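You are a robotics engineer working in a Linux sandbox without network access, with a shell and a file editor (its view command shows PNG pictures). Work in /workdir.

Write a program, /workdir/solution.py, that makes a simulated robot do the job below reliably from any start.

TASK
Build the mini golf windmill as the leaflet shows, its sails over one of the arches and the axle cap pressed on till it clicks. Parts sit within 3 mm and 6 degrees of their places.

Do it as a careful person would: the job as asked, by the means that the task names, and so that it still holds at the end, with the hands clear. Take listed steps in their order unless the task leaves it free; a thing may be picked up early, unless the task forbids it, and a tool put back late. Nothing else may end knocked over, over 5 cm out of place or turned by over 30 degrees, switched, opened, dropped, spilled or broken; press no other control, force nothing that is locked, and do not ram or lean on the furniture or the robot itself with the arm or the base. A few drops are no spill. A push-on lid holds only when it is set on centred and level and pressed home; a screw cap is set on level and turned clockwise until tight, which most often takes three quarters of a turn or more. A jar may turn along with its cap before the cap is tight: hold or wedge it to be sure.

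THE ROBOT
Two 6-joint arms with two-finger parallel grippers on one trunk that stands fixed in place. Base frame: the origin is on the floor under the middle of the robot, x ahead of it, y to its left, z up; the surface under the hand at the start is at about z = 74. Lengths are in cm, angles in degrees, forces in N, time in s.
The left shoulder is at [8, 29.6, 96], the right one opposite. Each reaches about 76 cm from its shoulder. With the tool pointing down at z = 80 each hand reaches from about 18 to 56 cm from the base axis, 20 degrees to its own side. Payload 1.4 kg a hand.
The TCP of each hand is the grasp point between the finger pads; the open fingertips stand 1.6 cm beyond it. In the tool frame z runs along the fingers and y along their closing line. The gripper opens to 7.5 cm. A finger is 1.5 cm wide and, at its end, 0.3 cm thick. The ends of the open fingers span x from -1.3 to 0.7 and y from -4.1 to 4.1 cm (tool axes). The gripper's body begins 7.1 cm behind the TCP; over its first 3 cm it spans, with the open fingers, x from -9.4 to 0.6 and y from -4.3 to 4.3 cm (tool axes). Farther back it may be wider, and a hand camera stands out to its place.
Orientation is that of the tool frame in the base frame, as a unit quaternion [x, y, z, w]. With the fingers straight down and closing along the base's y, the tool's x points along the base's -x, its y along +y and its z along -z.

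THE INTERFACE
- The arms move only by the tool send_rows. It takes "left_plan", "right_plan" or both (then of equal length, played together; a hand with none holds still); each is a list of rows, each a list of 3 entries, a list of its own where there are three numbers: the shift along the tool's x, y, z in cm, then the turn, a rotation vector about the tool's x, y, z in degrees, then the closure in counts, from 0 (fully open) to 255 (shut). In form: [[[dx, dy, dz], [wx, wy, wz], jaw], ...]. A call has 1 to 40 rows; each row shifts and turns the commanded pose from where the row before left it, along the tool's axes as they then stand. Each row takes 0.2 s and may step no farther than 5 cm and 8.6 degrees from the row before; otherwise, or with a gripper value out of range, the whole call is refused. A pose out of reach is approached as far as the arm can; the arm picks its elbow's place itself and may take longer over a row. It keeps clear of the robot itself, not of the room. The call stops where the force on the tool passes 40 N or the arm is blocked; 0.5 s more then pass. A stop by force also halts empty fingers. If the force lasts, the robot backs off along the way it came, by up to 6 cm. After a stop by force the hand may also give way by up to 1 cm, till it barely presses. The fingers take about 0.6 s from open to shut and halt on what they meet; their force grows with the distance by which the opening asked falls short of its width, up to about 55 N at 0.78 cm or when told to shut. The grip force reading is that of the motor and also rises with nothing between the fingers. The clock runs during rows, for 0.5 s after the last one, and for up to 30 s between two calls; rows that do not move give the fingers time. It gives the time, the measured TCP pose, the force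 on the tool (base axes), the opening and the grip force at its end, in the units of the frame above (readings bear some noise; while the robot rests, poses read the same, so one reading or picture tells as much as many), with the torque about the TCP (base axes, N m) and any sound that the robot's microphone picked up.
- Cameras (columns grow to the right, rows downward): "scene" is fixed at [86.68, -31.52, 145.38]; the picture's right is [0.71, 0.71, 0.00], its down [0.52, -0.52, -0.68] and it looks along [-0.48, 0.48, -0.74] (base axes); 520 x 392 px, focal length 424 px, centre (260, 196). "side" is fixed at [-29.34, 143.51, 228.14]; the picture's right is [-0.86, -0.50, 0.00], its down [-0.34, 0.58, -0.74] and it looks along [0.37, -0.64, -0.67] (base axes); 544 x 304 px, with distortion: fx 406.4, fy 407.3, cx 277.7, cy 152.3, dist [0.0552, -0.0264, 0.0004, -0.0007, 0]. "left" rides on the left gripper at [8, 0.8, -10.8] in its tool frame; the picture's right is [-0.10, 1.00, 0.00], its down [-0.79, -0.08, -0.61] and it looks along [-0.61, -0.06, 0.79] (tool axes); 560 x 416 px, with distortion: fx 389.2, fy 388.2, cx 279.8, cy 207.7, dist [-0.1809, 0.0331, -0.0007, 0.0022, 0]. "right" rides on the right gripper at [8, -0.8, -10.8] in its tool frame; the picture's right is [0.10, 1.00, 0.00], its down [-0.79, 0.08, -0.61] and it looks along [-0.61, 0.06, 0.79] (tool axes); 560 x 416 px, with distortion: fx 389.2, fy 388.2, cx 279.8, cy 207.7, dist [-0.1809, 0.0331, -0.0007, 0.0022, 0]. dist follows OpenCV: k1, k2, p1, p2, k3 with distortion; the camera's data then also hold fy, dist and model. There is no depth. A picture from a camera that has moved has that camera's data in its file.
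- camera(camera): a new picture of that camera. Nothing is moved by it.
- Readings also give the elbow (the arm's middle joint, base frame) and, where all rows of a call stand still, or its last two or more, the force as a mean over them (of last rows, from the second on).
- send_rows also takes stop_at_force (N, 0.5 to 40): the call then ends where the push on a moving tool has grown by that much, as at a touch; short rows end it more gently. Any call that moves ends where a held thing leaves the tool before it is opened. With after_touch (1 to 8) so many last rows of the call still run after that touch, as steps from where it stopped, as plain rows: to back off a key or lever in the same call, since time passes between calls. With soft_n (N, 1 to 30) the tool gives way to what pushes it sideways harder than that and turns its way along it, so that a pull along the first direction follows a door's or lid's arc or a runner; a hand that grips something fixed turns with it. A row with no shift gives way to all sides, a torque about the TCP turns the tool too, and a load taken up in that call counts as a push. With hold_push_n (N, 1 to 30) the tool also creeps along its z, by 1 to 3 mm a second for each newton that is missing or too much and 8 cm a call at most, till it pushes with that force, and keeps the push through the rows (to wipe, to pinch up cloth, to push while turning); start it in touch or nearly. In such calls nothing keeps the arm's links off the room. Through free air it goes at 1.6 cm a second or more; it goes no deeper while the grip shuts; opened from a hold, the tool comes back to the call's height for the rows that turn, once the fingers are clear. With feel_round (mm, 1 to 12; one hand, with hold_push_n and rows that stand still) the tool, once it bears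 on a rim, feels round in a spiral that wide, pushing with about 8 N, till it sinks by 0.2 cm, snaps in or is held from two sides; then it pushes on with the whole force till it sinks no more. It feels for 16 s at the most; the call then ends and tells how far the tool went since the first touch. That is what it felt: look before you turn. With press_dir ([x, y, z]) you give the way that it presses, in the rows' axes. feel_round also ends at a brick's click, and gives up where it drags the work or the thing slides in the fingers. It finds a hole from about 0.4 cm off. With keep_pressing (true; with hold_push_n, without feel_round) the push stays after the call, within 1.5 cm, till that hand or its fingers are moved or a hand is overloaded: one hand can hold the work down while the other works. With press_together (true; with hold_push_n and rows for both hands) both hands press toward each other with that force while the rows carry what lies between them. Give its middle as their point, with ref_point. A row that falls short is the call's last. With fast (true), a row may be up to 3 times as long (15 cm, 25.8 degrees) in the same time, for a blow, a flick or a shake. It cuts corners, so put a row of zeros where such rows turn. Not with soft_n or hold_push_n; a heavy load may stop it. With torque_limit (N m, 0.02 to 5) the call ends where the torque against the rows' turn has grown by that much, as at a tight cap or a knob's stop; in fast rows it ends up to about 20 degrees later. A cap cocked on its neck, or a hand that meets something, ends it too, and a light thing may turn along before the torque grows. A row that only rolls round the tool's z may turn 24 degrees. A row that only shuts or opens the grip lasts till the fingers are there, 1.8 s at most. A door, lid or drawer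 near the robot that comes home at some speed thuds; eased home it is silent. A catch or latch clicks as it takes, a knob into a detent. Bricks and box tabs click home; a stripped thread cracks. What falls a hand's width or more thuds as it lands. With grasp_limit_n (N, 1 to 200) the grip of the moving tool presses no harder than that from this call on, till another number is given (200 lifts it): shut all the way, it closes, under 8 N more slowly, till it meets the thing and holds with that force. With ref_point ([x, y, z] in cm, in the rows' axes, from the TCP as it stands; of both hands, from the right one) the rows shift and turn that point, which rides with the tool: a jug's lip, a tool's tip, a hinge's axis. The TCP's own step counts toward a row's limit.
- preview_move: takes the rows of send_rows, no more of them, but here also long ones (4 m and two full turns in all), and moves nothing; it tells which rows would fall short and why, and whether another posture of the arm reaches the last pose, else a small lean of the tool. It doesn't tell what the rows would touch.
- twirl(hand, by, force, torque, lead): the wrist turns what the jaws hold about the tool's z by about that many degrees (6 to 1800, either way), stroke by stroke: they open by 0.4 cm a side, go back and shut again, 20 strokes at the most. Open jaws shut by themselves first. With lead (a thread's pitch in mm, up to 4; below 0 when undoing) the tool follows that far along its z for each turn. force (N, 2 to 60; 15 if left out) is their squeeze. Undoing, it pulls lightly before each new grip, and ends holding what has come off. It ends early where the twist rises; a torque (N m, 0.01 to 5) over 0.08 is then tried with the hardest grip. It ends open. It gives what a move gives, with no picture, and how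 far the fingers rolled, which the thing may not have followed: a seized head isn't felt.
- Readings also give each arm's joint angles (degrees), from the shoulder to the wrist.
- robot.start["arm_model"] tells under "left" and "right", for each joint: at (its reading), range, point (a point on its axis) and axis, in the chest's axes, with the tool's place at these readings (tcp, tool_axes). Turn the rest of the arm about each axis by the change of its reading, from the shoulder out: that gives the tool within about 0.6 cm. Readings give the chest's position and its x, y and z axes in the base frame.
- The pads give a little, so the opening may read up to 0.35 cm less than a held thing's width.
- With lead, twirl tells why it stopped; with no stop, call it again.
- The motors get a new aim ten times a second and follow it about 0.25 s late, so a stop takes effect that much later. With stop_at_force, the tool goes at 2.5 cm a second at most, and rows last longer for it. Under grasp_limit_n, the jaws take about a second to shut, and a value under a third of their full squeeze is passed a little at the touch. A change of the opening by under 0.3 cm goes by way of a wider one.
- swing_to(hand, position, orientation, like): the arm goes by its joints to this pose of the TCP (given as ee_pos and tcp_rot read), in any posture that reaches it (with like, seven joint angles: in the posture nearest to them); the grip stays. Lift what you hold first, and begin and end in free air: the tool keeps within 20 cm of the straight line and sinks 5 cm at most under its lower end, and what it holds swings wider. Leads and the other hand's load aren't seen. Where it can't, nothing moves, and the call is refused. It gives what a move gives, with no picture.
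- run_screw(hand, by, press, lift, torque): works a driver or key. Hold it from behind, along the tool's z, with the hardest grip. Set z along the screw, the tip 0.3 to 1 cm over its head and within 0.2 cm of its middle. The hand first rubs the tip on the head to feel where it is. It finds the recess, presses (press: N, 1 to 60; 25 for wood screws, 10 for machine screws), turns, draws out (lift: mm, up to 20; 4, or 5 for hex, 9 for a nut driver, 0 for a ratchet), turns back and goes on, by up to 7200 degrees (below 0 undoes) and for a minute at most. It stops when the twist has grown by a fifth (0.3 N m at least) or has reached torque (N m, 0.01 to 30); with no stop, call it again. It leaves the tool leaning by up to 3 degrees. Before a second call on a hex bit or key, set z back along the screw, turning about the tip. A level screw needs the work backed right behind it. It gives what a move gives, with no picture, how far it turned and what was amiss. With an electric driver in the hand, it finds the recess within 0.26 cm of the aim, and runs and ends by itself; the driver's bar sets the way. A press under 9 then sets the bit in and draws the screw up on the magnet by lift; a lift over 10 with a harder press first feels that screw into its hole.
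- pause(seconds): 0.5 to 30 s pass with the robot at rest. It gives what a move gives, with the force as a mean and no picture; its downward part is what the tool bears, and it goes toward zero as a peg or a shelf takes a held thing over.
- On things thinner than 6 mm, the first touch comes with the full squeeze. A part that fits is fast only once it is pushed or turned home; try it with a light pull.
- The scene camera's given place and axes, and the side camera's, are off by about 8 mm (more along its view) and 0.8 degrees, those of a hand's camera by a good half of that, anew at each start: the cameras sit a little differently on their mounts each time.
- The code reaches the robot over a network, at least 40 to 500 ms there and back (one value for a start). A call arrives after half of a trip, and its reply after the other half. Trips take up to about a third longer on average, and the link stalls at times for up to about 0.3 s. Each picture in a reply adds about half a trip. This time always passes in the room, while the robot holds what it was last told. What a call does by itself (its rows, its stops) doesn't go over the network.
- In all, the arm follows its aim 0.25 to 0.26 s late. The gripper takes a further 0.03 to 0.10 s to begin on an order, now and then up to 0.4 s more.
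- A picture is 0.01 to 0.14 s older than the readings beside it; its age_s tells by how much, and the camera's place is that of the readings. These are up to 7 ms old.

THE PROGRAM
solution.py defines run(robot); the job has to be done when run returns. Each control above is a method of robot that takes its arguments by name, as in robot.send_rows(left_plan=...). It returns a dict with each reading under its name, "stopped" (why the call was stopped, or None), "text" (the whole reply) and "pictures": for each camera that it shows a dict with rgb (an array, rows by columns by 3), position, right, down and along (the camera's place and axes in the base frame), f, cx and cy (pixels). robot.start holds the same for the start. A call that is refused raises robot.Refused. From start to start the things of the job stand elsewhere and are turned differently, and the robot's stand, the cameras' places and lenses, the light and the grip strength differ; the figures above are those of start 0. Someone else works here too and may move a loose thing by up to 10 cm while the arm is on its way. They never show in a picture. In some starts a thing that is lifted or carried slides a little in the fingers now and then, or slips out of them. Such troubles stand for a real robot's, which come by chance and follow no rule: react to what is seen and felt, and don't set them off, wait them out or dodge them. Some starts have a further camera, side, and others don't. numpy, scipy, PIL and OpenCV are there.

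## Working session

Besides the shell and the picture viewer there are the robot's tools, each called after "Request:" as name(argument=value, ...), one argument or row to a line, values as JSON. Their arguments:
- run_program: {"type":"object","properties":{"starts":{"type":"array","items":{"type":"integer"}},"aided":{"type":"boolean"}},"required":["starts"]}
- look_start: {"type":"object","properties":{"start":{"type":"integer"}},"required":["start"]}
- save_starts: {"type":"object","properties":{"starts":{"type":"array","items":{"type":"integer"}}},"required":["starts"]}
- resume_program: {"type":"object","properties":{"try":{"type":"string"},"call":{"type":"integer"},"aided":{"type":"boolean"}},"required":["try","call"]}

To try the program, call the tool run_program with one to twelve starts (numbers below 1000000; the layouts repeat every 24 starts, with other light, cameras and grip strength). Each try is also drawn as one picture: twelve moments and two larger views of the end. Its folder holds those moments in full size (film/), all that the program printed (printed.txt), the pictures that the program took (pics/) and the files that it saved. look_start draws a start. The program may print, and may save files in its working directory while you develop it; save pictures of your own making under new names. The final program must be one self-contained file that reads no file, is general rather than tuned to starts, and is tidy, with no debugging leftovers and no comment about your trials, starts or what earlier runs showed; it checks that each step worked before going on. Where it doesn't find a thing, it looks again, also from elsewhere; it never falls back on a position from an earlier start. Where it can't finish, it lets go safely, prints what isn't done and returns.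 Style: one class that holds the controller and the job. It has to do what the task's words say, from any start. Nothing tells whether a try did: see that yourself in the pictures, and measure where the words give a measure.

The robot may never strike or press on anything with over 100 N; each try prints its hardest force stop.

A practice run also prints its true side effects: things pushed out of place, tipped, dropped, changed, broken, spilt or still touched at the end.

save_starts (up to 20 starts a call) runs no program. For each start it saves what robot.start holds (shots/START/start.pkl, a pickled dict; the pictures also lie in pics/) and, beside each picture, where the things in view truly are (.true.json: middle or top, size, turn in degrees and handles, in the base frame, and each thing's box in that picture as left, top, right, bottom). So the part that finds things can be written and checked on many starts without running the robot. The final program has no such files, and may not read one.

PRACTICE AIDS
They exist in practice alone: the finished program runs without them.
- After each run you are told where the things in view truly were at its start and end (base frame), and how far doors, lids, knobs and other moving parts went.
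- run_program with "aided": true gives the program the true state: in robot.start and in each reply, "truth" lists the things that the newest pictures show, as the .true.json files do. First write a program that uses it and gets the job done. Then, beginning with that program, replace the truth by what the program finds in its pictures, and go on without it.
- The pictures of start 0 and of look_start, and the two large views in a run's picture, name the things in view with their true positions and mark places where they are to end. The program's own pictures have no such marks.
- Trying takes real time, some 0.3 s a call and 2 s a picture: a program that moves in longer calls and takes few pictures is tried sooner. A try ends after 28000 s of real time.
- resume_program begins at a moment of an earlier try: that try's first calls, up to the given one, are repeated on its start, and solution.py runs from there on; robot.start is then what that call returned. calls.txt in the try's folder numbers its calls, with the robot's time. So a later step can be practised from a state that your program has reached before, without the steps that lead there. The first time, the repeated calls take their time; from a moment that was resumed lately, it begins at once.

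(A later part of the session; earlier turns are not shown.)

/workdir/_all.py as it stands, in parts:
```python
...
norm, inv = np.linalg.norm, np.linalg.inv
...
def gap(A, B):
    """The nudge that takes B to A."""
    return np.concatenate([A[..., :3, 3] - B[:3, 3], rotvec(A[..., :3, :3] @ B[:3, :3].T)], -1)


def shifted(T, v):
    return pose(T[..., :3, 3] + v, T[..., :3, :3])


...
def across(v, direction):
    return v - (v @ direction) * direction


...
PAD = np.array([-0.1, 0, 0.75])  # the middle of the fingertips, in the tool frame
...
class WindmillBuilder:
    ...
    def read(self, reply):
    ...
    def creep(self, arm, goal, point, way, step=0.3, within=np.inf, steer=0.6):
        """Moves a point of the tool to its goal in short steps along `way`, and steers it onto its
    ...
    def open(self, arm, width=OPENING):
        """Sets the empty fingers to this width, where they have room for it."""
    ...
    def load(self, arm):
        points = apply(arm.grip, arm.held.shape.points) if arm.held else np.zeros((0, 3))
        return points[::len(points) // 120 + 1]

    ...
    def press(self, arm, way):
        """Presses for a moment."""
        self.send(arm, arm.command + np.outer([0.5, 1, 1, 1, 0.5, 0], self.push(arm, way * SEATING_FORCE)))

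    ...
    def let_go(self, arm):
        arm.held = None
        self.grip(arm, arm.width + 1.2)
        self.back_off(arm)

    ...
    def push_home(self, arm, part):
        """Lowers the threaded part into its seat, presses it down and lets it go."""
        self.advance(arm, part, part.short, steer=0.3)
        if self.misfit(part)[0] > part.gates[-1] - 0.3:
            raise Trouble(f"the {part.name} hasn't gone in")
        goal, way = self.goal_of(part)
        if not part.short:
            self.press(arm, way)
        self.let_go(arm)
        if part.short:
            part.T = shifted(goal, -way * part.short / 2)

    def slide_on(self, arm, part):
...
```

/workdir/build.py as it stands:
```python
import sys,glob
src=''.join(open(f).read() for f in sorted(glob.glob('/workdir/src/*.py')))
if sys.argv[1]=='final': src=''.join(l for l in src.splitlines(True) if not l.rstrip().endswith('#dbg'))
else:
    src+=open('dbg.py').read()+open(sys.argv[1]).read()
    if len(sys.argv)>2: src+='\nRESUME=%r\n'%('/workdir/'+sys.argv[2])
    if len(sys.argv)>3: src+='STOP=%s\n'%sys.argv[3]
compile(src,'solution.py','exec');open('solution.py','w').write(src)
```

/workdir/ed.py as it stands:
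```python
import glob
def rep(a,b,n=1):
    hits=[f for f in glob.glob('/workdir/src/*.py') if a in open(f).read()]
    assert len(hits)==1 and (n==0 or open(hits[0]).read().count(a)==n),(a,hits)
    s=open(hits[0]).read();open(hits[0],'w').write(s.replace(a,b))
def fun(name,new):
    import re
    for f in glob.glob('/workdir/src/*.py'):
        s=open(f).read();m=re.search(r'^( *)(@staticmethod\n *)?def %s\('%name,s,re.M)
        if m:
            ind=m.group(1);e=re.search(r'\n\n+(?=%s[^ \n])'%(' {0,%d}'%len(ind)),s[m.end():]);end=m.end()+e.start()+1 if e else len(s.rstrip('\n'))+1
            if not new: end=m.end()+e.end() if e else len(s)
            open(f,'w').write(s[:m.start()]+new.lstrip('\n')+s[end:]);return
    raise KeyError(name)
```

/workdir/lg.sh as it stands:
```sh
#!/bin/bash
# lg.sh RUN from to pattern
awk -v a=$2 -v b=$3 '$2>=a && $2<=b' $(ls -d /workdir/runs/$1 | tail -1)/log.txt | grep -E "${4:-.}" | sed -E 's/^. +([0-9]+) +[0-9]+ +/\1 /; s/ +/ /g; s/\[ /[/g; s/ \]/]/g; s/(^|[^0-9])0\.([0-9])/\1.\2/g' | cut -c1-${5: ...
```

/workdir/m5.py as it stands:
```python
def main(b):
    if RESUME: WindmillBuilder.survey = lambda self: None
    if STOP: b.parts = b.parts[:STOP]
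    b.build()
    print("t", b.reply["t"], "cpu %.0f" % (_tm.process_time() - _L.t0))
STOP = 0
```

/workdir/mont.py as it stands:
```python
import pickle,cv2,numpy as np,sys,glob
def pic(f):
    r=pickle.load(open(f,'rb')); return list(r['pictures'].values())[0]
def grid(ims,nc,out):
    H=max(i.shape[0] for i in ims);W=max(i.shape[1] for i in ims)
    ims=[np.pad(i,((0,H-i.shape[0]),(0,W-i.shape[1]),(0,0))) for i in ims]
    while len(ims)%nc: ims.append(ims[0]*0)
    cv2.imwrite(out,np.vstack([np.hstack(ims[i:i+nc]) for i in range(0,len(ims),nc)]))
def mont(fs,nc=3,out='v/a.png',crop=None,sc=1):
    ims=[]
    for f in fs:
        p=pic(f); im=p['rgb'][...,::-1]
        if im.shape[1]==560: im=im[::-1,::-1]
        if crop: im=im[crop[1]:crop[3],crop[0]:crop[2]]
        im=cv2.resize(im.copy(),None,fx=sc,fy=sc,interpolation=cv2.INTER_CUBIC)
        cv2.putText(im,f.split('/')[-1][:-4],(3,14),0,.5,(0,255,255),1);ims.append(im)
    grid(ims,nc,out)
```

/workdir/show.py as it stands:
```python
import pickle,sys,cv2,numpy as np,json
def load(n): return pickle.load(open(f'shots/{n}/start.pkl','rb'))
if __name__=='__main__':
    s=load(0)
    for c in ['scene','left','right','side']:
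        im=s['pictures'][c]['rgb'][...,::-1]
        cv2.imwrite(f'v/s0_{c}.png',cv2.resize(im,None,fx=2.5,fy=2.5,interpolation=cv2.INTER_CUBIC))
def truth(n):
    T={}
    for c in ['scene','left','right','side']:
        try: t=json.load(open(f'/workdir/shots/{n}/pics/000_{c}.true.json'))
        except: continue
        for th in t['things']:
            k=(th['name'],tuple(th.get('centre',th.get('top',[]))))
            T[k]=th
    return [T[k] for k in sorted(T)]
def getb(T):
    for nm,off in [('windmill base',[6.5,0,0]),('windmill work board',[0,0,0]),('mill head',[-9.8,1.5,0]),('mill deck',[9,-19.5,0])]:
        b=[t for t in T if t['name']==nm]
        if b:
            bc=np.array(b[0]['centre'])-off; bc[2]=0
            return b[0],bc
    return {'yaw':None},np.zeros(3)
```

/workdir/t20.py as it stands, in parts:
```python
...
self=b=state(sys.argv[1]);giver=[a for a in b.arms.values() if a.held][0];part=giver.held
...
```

```bash
cd /workdir; grep -l "heard: .*pop" runs/*/log.txt; for f in $(grep -l "heard: .*pop" runs/*/log.txt | head -3); do n=$(grep -m1 "heard: .*pop" $f | awk '{print $2}'); ./lg.sh $(basename $(dirname $f)) $((n-12)) $((n+1)) 'SOUND|STRAI|measure|squeeze|creep|send' 150; done
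```

```text
runs/023_start49/log.txt
runs/023_start59/log.txt
865 send right 2 lag [.22 .32 -.2 5.41 -1.2 .63] F [10. -1.5 2.8] w .0 None
865 squeeze 10 [-8.1 1.9 .3] [10. -1.5 2.8] [-.67 -.42 21.51] [9.88 -1.97 21.54]
866 send right 2 lag [.29 .3 .11 6.15 -1.5 .76] F [3.5 -2.2 1.] w .0 None
866 squeeze 13 [-9.7 3.7 -.4] [3.5 -2.2 1.] [-.6 -.35 21.5] [9.89 -1.94 21.62]
867 send right 2 lag [.33 .1 .42 7.01 -1.74 1.15] F [11. -2.7 4.5] w .0 None
867 squeeze 16 [-10.4 .6 1.1] [11. -2.7 4.5] [-.45 -.27 21.51] [9.94 -1.86 21.58]
868 send right 2 lag [.41 .37 .05 8.42 -2.05 1.24] F [8.4 -2.8 3.2] w .0 None
868 squeeze 19 [-12.1 1.2 1.6] [8.4 -2.8 3.2] [-.44 -.25 21.5] [9.92 -1.84 21.57]
869 send right 2 lag [.51 .23 .44 9.04 -2.29 1.38] F [6.2 -2.9 3.] w .0 None
869 squeeze 22 [-15. 3.5 -.7] [6.2 -2.9 3.] [-.34 -.2 21.5] [9.92 -1.82 21.6]
870 send right 2 lag [.61 .38 .16 10.3 -2.58 1.68] F [13.1 -4.2 6.5] w .0 None
870 squeeze 25 [-15.6 .2 2.3] [13.1 -4.2 6.5] [-.26 -.08 21.47] [9.9 -1.82 21.53]
871 send right 2 lag [.74 .57 -0. 11.51 -2.73 1.84] F [9.9 -2.7 3.6] w .0 None
871 squeeze 28 [-15.4 .5 3.8] [9.9 -2.7 3.6] [-.23 -.04 21.48] [9.89 -1.8 21.58]
872 send right 2 lag [.76 .53 .32 12.31 -3.05 1.89] F [16. -4.4 6.7] w .0 None
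872 squeeze 31 [-17.7 1.6 2.6] [16. -4.4 6.7] [-.1 .02 21.49] [9.92 -1.73 21.64]
873 send right 2 lag [.82 .43 .6 13.08 -3.35 2.22] F [14.8 -4.6 6.6] w .0 None
873 squeeze 34 [-21.1 2.9 1.7] [14.8 -4.6 6.6] [0. .05 21.54] [9.94 -1.68 21.65]
874 send right 2 lag [.9 .42 .69 14.04 -3.65 2.34] F [13.6 -5.5 4.1] w .0 None
874 squeeze 37 [-23. 5.8 2.8] [13.6 -5.5 4.1] [.04 .06 21.55] [9.94 -1.65 21.64]
875 SOUND heard: snap
875 send right 2 lag [.97 .59 .53 15.3 -3.88 2.62] F [14.5 -4.6 3.3] w .0 None
875 squeeze 40 [-22.9 4.5 2.8] [14.5 -4.6 3.3] [.16 .16 21.61] [9.95 -1.6 21.67]
876 send right 2 lag [.41 .35 .52 8.46 -2.27 1.45] F [7.4 -4.5 2.7] w .0 None
876 squeeze 20.0 [-12.1 3.9 2.4] [7.4 -4.5 2.7] [-.25 -.09 21.54] [10.02 -1.81 21.75]
877 SOUND heard: pop
877 send right 2 lag [-.07 .06 .42 1.54 -.51 .27] F [-.3 .3 1.3] w .0 None
877 squeeze 0 [-1.4 -.8 .3] [-.3 .3 1.3] [-.8 -.34 21.37] [10.03 -2.05 21.76]
878 send left 2 lag [-.03 .01 -.12 .22 -.28 -.16] F [-2.1 1.7 -.2] w 2.69 None
1074 send right 1 lag [.1 -.09 .07 1.88 -.63 .78] F [.6 -.1 -.4] w .0 None
1074 creep [-.24 -.04 -.2 -.35 2.9 -.27] lag [-.87 .11 -.09 .37 2.52 -.18] [.6 -.1 -.4]
1075 send right 1 lag [.11 -.46 .63 1.81 -.61 .84] F [7.8 -.8 1.] w .0 None
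1075 creep [-.21 -.04 -.11 -.35 2.9 -.27] lag [-1.08 .09 -.13 .35 2.68 -.21] [7.8 -.8 1.]
1075 creep [.12 .2 -.06 .05 -2.26 -1.04] lag [.26 .07 .16 -.28 -.46 .4] [-2.7 1. .6]
1076 send left 1 lag [.32 .12 -.04 -.66 -.22 .26] F [-3.7 1.9 .5] w 2.71 None
1076 creep [.08 .18 -.04 .05 -2.26 -1.04] lag [.35 .11 .16 -.24 -.44 .43] [-3.7 1.9 .5]
1077 send left 1 lag [.31 .17 -.02 -.79 -.42 .23] F [-3.3 .5 .9] w 2.71 None
1077 creep [.04 .15 -.02 -.02 -2.37 -.9] lag [.39 .14 .17 -.27 -.55 .6] [-3.3 .5 .9]
1078 send right 2 lag [.28 -.34 .41 3.4 -.99 1.15] F [3.5 -1.2 -.8] w .0 None
1078 squeeze 4 [-6. 2.2 .6] [3.5 -1.2 -.8] [-.89 .05 21.58] [9.79 -2.35 21.44]
1079 send right 2 lag [.33 -.01 .02 4.63 -1.31 1.23] F [8.5 -2.5 1.5] w .0 None
1079 squeeze 7 [-6. 1.6 .9] [8.5 -2.5 1.5] [-.86 .09 21.58] [9.68 -2.29 21.46]
1080 send right 2 lag [.28 -.04 .17 5.61 -1.82 1.39] F [9.5 -2.1 1.2] w .0 None
1080 squeeze 10 [-7.7 .8 .2] [9.5 -2.1 1.2] [-.75 .17 21.56] [9.7 -2.18 21.45]
1081 send right 2 lag [.45 .08 .07 6.64 -2.1 1.63] F [10.3 -1.5 2.5] w .0 None
1081 squeeze 13 [-9.9 3.1 .1] [10.3 -1.5 2.5] [-.68 .21 21.52] [9.68 -2.19 21.46]
1082 send right 2 lag [.51 .11 .13 7.51 -2.52 1.85] F [8.3 -3.2 1.8] w .0 None
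1082 squeeze 16 [-10.1 2.1 1.3] [8.3 -3.2 1.8] [-.66 .24 21.51] [9.65 -2.15 21.45]
1083 send right 2 lag [.59 .27 .05 8.57 -2.88 1.91] F [13.1 -3.5 4.] w .0 None
1083 squeeze 19 [-10.4 2.9 1.1] [13.1 -3.5 4.] [-.57 .35 21.5] [9.62 -2.11 21.49]
1084 SOUND heard: snap
1084 send right 2 lag [.57 .47 -.1 9.66 -3.2 2.11] F [10.1 -4.9 2.1] w .0 None
1084 squeeze 22 [-12.6 5.8 1.7] [10.1 -4.9 2.1] [-.49 .42 21.45] [9.54 -1.99 21.53]
1085 send right 2 lag [.2 .39 .05 5.96 -2. 1.36] F [2.8 -.7 0.] w .0 None
1085 squeeze 11.0 [-8. 2.5 .4] [2.8 -.7 0.] [-.69 .28 21.44] [9.62 -2.1 21.69]
1086 SOUND heard: pop
1086 send right 2 lag [.09 .35 -.24 2.52 -.57 .69] F [3.2 -1.2 1.3] w .0 None
1086 squeeze 0 [-.9 0. 1.2] [3.2 -1.2 1.3] [-.99 .19 21.32] [9.67 -2.37 21.7]
1087 send left 2 lag [.01 .03 -.11 .21 -.11 -.12] F [-1.5 -.9 .4] w 2.71 None
```

```bash
cd /workdir; for r in runs/040_*; do n=$(grep -m1 "heard: snap" $r/log.txt | awk '{print $2}'); ./lg.sh $(basename $r) $((n-30)) $((n+10)) 'squeeze 3 |measure cap' 200 | tail -2 | sed 's/slid.*on//'; ./lg.sh $(basename $r) $n $((n+10)) 'squeeze|sits' 120 | sed 2d; done | sed -E 's/^[0-9]+ //'
```

```text
measure cap .85/51 .97/82 [-.51 .05 .17 0. 1.07 -.58]  [6.94 -.03 19.55] 
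squeeze 3 [-2.5 -2.4 -.4] [5. 0. 1.5] [-1.19 -.13 21.95] [10.06 2.42 21.38]
squeeze 27 [-11.3 -4.9 -1.1] [6.7 3.5 .6] [-.79 -.25 21.84] [9.56 2.27 21.42]
squeeze 0 [-.7 -.4 .2] [.7 .6 .1] [-1.01 -.03 21.84] [10.03 2.48 21.5]
sits cap 1.00/36 [.27 .06 2.27] skew 2.2 
measure cap .88/43 .97/56 [-.59 -.04 .04 -.04 -1.63 -1.11]  [6.96 .11 19.68] 
squeeze 3 [-3.5 2.7 -.7] [4.6 .4 -.8] [-1.05 .05 21.87] [10.16 -2.35 21.47]
squeeze 24 [-10.8 5.1 -1.8] [5.3 -3.2 .5] [-.89 .13 21.74] [9.65 -2.2 21.37]
squeeze 0 [-1. .8 2.3] [4.7 -.6 1.3] [-1.08 .12 21.5] [10.02 -2.34 21.36]
sits cap 1.00/34 [.14 .06 1.77] skew 1.2 
measure cap .97/45 .99/51 [-.6 -.06 .02 .02 -1.71 -.56]  [6.93 .04 19.55] 
squeeze 3 [-1.1 -.9 0.] [4.6 2. .2] [-1.04 -.04 21.95] [10.14 -2.16 21.32]
squeeze 24 [-10.6 4.5 -3.3] [10.2 -1.3 .9] [-1.03 .09 21.76] [9.47 -1.89 21.4]
squeeze 0 [-.5 .4 1.1] [1.4 .2 1.] [-1.08 .15 21.65] [9.91 -2. 21.36]
sits cap .89/43 [-.06 .01 1.64] skew -1.2 
measure cap .82/59 .97/90 [-.44 .04 .06 -0. -1. -.3]  [6.77 -.1 19.54] 
squeeze 3 [-2.5 -.7 .6] [.6 1.5 -.4] [-1.18 .07 21.56] [10.01 2.41 21.54]
squeeze 24 [-9.3 -1.9 -3.6] [5.5 2. .8] [-.88 .09 21.37] [9.57 2.34 21.47]
squeeze 0 [-1.2 -.1 -.4] [2.6 -.8 1.4] [-.99 .15 21.2] [10.06 2.32 21.41]
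sits cap .92/49 [-.21 .02 5.3] skew 2.5 
measure cap .94/60 .99/90 [-.5 .01 .03 -0. -.13 -.44]  [6.77 -.07 19.55] 
squeeze 3 [-2.4 -3. .4] [3.8 .5 .5] [-1.11 -.18 21.83] [9.87 2.46 21.46]
squeeze 24 [-12.1 -5.3 -.3] [12.3 2.8 1.5] [-.66 -.32 21.73] [9.66 2.36 21.42]
squeeze 0 [-1.5 -1.4 -.1] [3.2 .8 .6] [-.79 -.22 21.74] [10.11 2.43 21.55]
sits cap .96/39 [-.03 .08 1.66] skew 1.2 
measure cap .96/63 .95/73 [-.4 .03 .04 -0. .06 -.54]  [6.8 .06 19.47] 
squeeze 3 [-1.2 -.4 .9] [.5 .1 -.8] [-1.26 .29 21.72] [9.86 2.49 21.48]
squeeze 27 [-11.1 -3.8 -2.6] [12.3 1.2 1.6] [-1.05 .2 21.64] [9.38 2.23 21.5]
squeeze 0 [-1. .6 -.3] [1.7 -1. .2] [-1.17 .21 21.62] [9.77 2.44 21.47]
sits cap 1.00/47 [-.12 .02 .4] skew 2.0 
measure cap .97/53 .98/64 [-.55 .01 .02 -0. -.68 -.36]  [6.87 .02 19.55] 
squeeze 3 [-3.7 2.6 -.6] [6.7 1.4 -1.8] [-.92 -.08 22.02] [9.97 -2.35 21.54]
squeeze 27 [-12.9 4.6 -1.1] [10.1 -3.7 -.8] [-.86 .03 21.9] [9.35 -2.04 21.53]
squeeze 0 [-3.4 1.5 -.4] [1.8 -.2 -.2] [-.95 .02 21.77] [9.86 -2.28 21.45]
sits cap .95/55 [.04 .1 4.48] skew -1.0 
measure cap .90/59 1.00/65 [-.58 0. -0. .01 3.85 -2.19]  [6.87 .04 19.54] 
squeeze 3 [-2.5 -1.3 -.1] [6.8 -1.1 -.4] [-1.12 .14 21.79] [10.02 2.39 21.45]
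squeeze 21 [-11.7 -5.1 -2.3] [13.4 .4 .7] [-.98 .03 21.75] [9.61 2.22 21.45]
squeeze 0 [-.2 -.3 1.] [-2. 1.7 0.] [-1.08 .04 21.67] [9.98 2.42 21.52]
sits cap .83/57 [.02 .04 3.68] skew 1.2 
```

```bash
cd /workdir; cat > t46.py <<'E'
exec(open('dev.py').read())
for r in sorted(glob.glob('runs/'+sys.argv[1])):
  R=pickle.load(open(r+'/rec.pkl','rb'));L=open(r+'/log.txt').read().split('\n')
  for nm in sys.argv[2:]:
    n=[int(l.split()[1]) for l in L if 'STATE %s done'%nm in l]
    if not n: continue
    n=[int(l.split()[1]) for l in L if ' sits %s'%nm in l][0]
    calls=[i for i in range(n-22,n) if R[0][i][0]=='send_rows']
    side='left' if 'left_plan' in R[0][calls[-1]][1] else 'right'
    P=np.array([R[0][i][2][side+'_ee_pos'] for i in calls]);W=[R[0][i][2][side+'_width'] for i in calls]
    k=[j for j in range(1,len(W)) if W[j]>W[j-1]+.5][-1]
    V=[v for v in R[1] if v[0]<=n][::-1][::2][:4][::-1]
    print(r[-3:],nm,side[0],'x',((P[:k+1,0]-P[k-2,0])*100).round().astype(int)[-9:],'z',((P[:k+1,2]-P[k-2,2])*100).round().astype(int)[-4:],'seen',[tuple(((inv(v[5]['base'])@v[5][nm])[:2,3]*100).round().astype(int).tolist()) for v in V])
E
python3 t46.py '040*' deck tube head | sort -k2,2 -s
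```

```text
149 deck r x [  5   3   2  -5  -8 -11   0  13  10] z [26  0 -1 -3] seen [(-10, -3), (-21, -9), (-12, 2), (-10, -1)]
153 deck r x [-8  0 -4 -6 -1 -2  0  7  6] z [13  0 -1 10] seen [(-1, -12), (-1, -9), (8, 3), (6, 1)]
156 deck r x [ -5 -16 -18  -7 -13 -11   0   6   1] z [12  0  0 -6] seen [(-4, 3), (-7, -10), (4, 7), (4, 3)]
161 deck r x [ 8 14 12 17  9  7  0 10  8] z [26  0 -7 -7] seen [(-1, 0), (-27, -5), (-31, -16), (-23, -4)]
162 deck r x [-3 -8  2 -5  1  5  0 18 10] z [ 22   0   4 -16] seen [(-2, -10), (-6, -5), (2, 7), (6, 8)]
163 deck r x [ 2  2  3 -1 -2 -4  0  7  6] z [41  0 -2 -6] seen [(-2, 1), (-6, 3), (-1, 6), (3, 6)]
164 deck r x [-4  3 -7 -3 -3 -1  0 19 16] z [11  0  3  8] seen [(9, -9), (0, -19), (6, 3), (6, 4)]
166 deck r x [-7  6 -2 -5 -3  4  0 14 -1] z [11  0  2 -8] seen [(-15, 2), (-6, 8), (-1, 13), (2, 11)]
149 head l x [ 5  2  1 -2  4  8  0  7 16] z [13  0  3  0] seen [(18, 8), (27, 11), (27, 6), (29, 6)]
153 head r x [ -5 -11  -8   0  -6  -1   0  28  22] z [5 0 6 5] seen [(26, 6), (26, 0), (30, 9), (30, -1)]
156 head l x [-2 -1  4  1 -2  0  0  8 -5] z [ 5  0  7 -7] seen [(20, -5), (16, -6), (17, -8), (23, -11)]
161 head l x [  1 -13   0  -3  -3  -4   0  -4   3] z [34  0 -1  6] seen [(9, -8), (17, -11), (17, -12), (15, -10)]
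162 head l x [ 2  4  4 -1  1  1  0 -5 -9] z [  3   0  -2 -11] seen [(23, 5), (27, 3), (22, 6), (25, 5)]
163 head r x [ -8 -16 -15 -14  -7  -6   0  19  27] z [17  0 -6  4] seen [(22, -2), (24, -2), (30, 4), (28, 1)]
164 head l x [-4 -4 -6 -5 -8  1  0 29 31] z [36  0  6  7] seen [(17, 0), (17, -2), (27, -3), (29, 6)]
166 head r x [-2 -5  0  2 -6 -1  0 16 17] z [ 5  0 -2 -1] seen [(22, 8), (22, 9), (23, 11), (26, 8)]
149 tube l x [-5  0  3  7  0 -1  0 10 -4] z [ 17   0   0 -21] seen [(8, -9), (5, -7), (10, -5), (18, -3)]
153 tube r x [-1  1  3  6  0 -4  0 23 21] z [29  0  0  2] seen [(12, -9), (9, -11), (16, -4), (23, -5)]
156 tube r x [ 4 -1  2  0 -8 -9  0 20 22] z [23  0 10  4] seen [(9, -1), (6, -9), (13, -7), (18, -3)]
161 tube l x [ 1  4  0 -1 -1 -2  0 17  8] z [ 27   0   0 -14] seen [(-15, -13), (-5, -19), (-3, -22), (2, -17)]
162 tube l x [-1  3  5 -7 -6  0  0 14 12] z [17  0 -1 -1] seen [(9, -1), (11, -7), (14, -5), (15, -3)]
163 tube r x [ -6  -4  -7  -9 -13   0   0  12  13] z [13  0 -2 -3] seen [(4, 0), (7, -3), (14, -3), (16, -3)]
164 tube l x [10  0 -2 -1  3 -1  0 21  8] z [ 35   0  -7 -30] seen [(0, 1), (7, 4), (12, 1), (14, 0)]
166 tube r x [ 0 -1  4  1  4  0  0 14 32] z [32  0 -5  4] seen [(11, 5), (3, -1), (9, 0), (16, 4)]
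```

```bash
cd /workdir; python3 - <<'E'
from ed import *
rep('''            self.press(arm, way)
        self.let_go(arm)
        if part.short:''','''            self.press(arm, way)
        if part.kind in ("deck", "tube", "head"):  # over the base's middle, lest the joints' play add up
            self.creep(arm, shifted(arm.tool, across(gap(self.base.T, part.T)[:3], way)), PAD, way, within=0.06)
        self.let_go(arm)
        if part.short:''')
E
grep "STATE second arched wall done" runs/040_start16[46]/log.txt; python3 build.py m5.py runs/040_start164/state_second_arched_wall_done.pkl 7
```

```text
runs/040_start164/log.txt:1  378    38 STATE second arched wall done call 378 t 460.9
runs/040_start166/log.txt:1  376    40 STATE second arched wall done call 376 t 434.9
```

Request:
resume_program(
  try="040_start164",
  call=378,
  aided=true,
)

```text
start 164: the program ran to its end; ended at 764 s after 247 calls; force stops 0; side effects: none; picture: runs/043_start164/film.png
truly, at the start (base frame, cm): plain mill wall middle [57.0, 32.0, 80.0], turned 0.0 degrees; arched mill wall middle [38.5, 29.0, 78.7], turned -90.0 degrees; plain mill wall middle [57.0, 26.0, 80.0], turned 0.0 degrees; arched mill wall middle [44.5, 29.0, 78.7], turned -90.0 degrees; mill deck middle [58.0, -10.5, 76.0], turned -90.0 degrees; tower tube middle [44.0, 17.4, 79.1], turned 82.0 degrees; mill head middle [39.2, 10.5, 78.9], turned -90.0 degrees; cork spacer middle [30.6, 17.0, 74.8], turned -78.0 degrees; sail cross middle [42.5, -10.0, 75.5], turned -90.0 degrees; yellow axle cap middle [31.0, 0.7, 74.6], turned -106.0 degrees; green long-sleeved shirt middle [48.1, 50.1, 76.6], its own corners (two of the hem, then the upper outer ends) [[43.5, 49.5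, 74.3], [43.0, 53.9, 74.1], [50.6, 56.2, 75.6], [56.0, 46.5, 74.4]], the middle of its top edge [51.4, 59.9, 74.2], 17% lying open; windmill work board middle [49.0, 9.0, 75.5], turned -90.0 degrees; windmill base middle [55.5, 9.0, 75.5], turned -90.0 degrees; red t-shirt middle [45.2, -33.0, 76.2], its own corners (two of the hem, then the upper outer ends) [[40.1, -35.4, 74.3], [45.6, -32.4, 74.2], [48.4, -39.2, 74.1], [40.8, -21.5, 74.1]], the middle of its top edge [49.7, -29.5, 74.2], 22% lying open
truly, at the end (base frame, cm): plain mill wall middle [55.5, 12.8, 80.2], turned 0.0 degrees; arched mill wall middle [52.3, 9.0, 80.1], turned -90.0 degrees; plain mill wall middle [55.5, 5.2, 80.2], turned 0.0 degrees; arched mill wall middle [58.7, 9.0, 80.1], turned -90.0 degrees; mill deck middle [55.6, 8.9, 85.3], turned -90.0 degrees; tower tube middle [55.6, 8.9, 89.0], turned 129.0 degrees; mill head middle [53.3, 8.9, 95.3], turned -90.0 degrees; cork spacer middle [30.6, 17.0, 74.8], turned -78.0 degrees; sail cross middle [42.5, -10.0, 75.5], turned -90.0 degrees; yellow axle cap middle [31.0, 0.7, 74.6], turned -106.0 degrees; red t-shirt middle [45.2, -33.0, 76.2], its own corners (two of the hem, then the upper outer ends) [[40.1, -35.4, 74.3], [45.6, -32.4, 74.2], [48.4, -39.2, 74.1], [40.8, -21.5, 74.1]], the middle of its top edge [49.7, -29.5, 74.2], 22% lying open; green long-sleeved shirt middle [48.1, 50.1, 76.6], its own corners (two of the hem, then the upper outer ends) [[43.5, 49.5, 74.3], [43.0, 53.9, 74.1], [50.6, 56.2, 75.6], [56.0, 46.5, 74.4]], the middle of its top edge [51.4, 59.9, 74.2], 17% lying open; windmill work board middle [49.0, 9.0, 75.5], turned -90.0 degrees; windmill base middle [55.5, 9.0, 75.5], turned -90.0 degrees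; folded t-shirt middle [71.1, -30.0, 77.1], turned -89.0 degrees; folded t-shirt middle [71.0, -30.9, 75.0], turned -91.0 degrees
SKEW 0.0
The windmill is built.
t 764.0 cpu 13
```

```bash
cd /workdir; r=043_start164; for n in $(grep " sits " runs/$r/log.txt | awk '{print $2}'); do ./lg.sh $r $((n-14)) $n 'creep|sits|measure' 230 | sed 's/slid.*est-/est-/'; done
```

```text
63 creep [-.09 .02 -.06 -.31 .23 .03] lag [.11 .08 -.17 .34 -.34 -.56] [0. .5 .8]
66 measure deck .96/324 .95/43 [.04 .04 .1 .14 -.37 -.45] est-true [-.01 .04 .04] true [6.5 0. 11.4] tilt 0 yaw -90.0
67 creep [-.23 -.19 0. 0. 0. 0.] lag [-.11 -.13 -.46 .1 .41 -.27] [-4.6 -4.7 .3]
68 creep [-.13 -.07 .25 .24 -.22 .11] lag [-.13 -.11 -.2 .24 .31 -.17] [2.8 3.2 .5]
69 creep [-.09 -.11 .24 -.1 -.02 -.04] lag [-.17 -.21 -.11 -.17 .59 -.3] [4.6 3.7 .8]
70 creep [-.09 -.03 .22 .04 .12 .17] lag [-.22 -.19 -.04 -.09 .79 -.11] [4.8 4.4 .4]
71 creep [-.12 .07 .2 .05 .01 .16] lag [-.31 -.11 .04 -.12 .72 -.1] [4.4 5.6 -.1]
72 creep [-.02 .03 .16 .08 -.14 .18] lag [-.27 -.11 .1 -.12 .59 -.01] [3.4 2.6 -.9]
77 sits deck .98/326 [.05 .01 .68] skew .2 est-true [-.04 .06 .08] true [6.5 -.1 11.3] tilt 0 yaw -90.0
147 creep [-.07 -.12 -.18 -.11 .25 -.25] lag [.2 -.3 -.13 -.57 -.23 -.18] [-.1 .6 1.4]
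148 creep [-.06 .01 .03 -.07 .13 -.1] lag [.19 -.2 -.1 -.53 -.35 -.07] [-.6 -.1 1.9]
151 measure tube .96/105 .97/214 [.1 -.06 -0. .03 -.44 -0.] est-true [-.05 -.03 -.01] true [6.5 -.2 15.1] tilt 1 yaw 129.0
152 creep [-.18 .32 0. 0. 0. 0.] lag [-.06 .02 -.1 -.13 .08 .15] [-4.5 1.8 -.5]
153 creep [-.19 .27 -.02 0. -0. -0.] lag [-.15 .1 -.12 -.1 .16 .25] [2.1 -2. 2.8]
154 creep [-.21 .14 -0. .11 .23 -.11] lag [-.26 .11 -.12 .04 .48 .23] [3.7 -2.1 2.]
155 creep [-.18 .09 .01 .13 .34 -.12] lag [-.35 .14 -.11 .1 .68 .26] [3.6 -1.7 2.6]
156 creep [-.07 -.02 -.04 .18 .33 -.22] lag [-.35 .09 -.15 .17 .74 .17] [4.6 -2.8 1.2]
161 sits tube .98/172 [-.01 .05 .2] skew -.4 est-true [-.08 .05 .08] true [6.6 -.2 15.] tilt 0 yaw 129.0
216 creep [.02 -.01 -.11 -.05 -.22 .5] lag [.31 -.16 -.04 -.34 -.7 .17] [1.2 .1 .4]
217 creep [-.16 .03 .01 .08 .18 .42] lag [.13 -.12 -.03 -.2 -.3 .1] [2.4 -2.3 3.6]
220 measure head .94/214 .96/68 [.07 .01 .06 -.16 .14 -.55] est-true [.08 .03 .01] true [4.4 -.2 21.4] tilt 89 yaw -90.0
221 creep [-.32 .2 0. 0. 0. 0.] lag [-.11 -.1 -.05 -.13 .16 -.13] [-4.7 1.4 -1.8]
222 creep [-.28 .17 -.03 -0. 0. -0.] lag [-.2 -.05 -.08 -.08 .26 -.11] [5.1 -1.9 2.4]
223 creep [-.29 .19 -.01 -0. .15 -.01] lag [-.34 .05 -.08 -.04 .51 -.11] [4.2 -2.7 2.4]
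224 creep [-.18 .06 -.03 .1 .26 .03] lag [-.36 -0. -.11 .12 .72 -.05] [4.9 -3. 2.]
225 creep [-.04 .06 -.03 .13 .51 -.08] lag [-.33 .04 -.13 .19 1.05 -.19] [4.6 -2.8 2.9]
230 sits head .93/208 [-.03 .12 .75] skew -.0 est-true [.1 .06 .04] true [4.3 -.1 21.3] tilt 90 yaw -90.0
```

```bash
cd /workdir; python3 build.py final; awk 'length>112{print FILENAME": "FNR": "length}' solution.py | wc -l; awk 'length>118{print FNR": "$0}' solution.py; python3 -m pyflakes solution.py 2>&1 | head; python3 - <<'E'
import re,collections
s=open('/workdir/solution.py').read()
c=collections.Counter(re.findall(r'[A-Za-z_]\w*',s))
print([n for n in re.findall(r'def (\w+)',s)+re.findall(r'\b([A-Z_]{3,})\b',s) if c[n]<2])
E
python3 build.py m5.py
```

```text
15
930:                      releases=[(short, pose(4 * Z, turn(Y, -lean)) @ pose(-4 * Z), (0.7 + 0.07 * lean) * (lean > 0), cost)
962:     cap += pinches([0, 0, 1.05], Y, 2.8, [50, 60, 70, 80, 90], 1.5) + pinches([0, 0, 0], Y, 2.8, [0, 15, 30], 2, floor=-0.9, down=Z)
1099:             sideways = limited(sideways + limited(steer * aside, 0.15 + 0.1 * ahead), DEGREE * norm(J[:3, 1])) - sideways
1469:                     seen = self.look_at(arm, target * mirror, direction * mirror + self.rng.normal(0, [lean, lean, 0]))
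python3.13: No module named pyflakes
['__init__', 'run', 'INTER_LINEAR']
```

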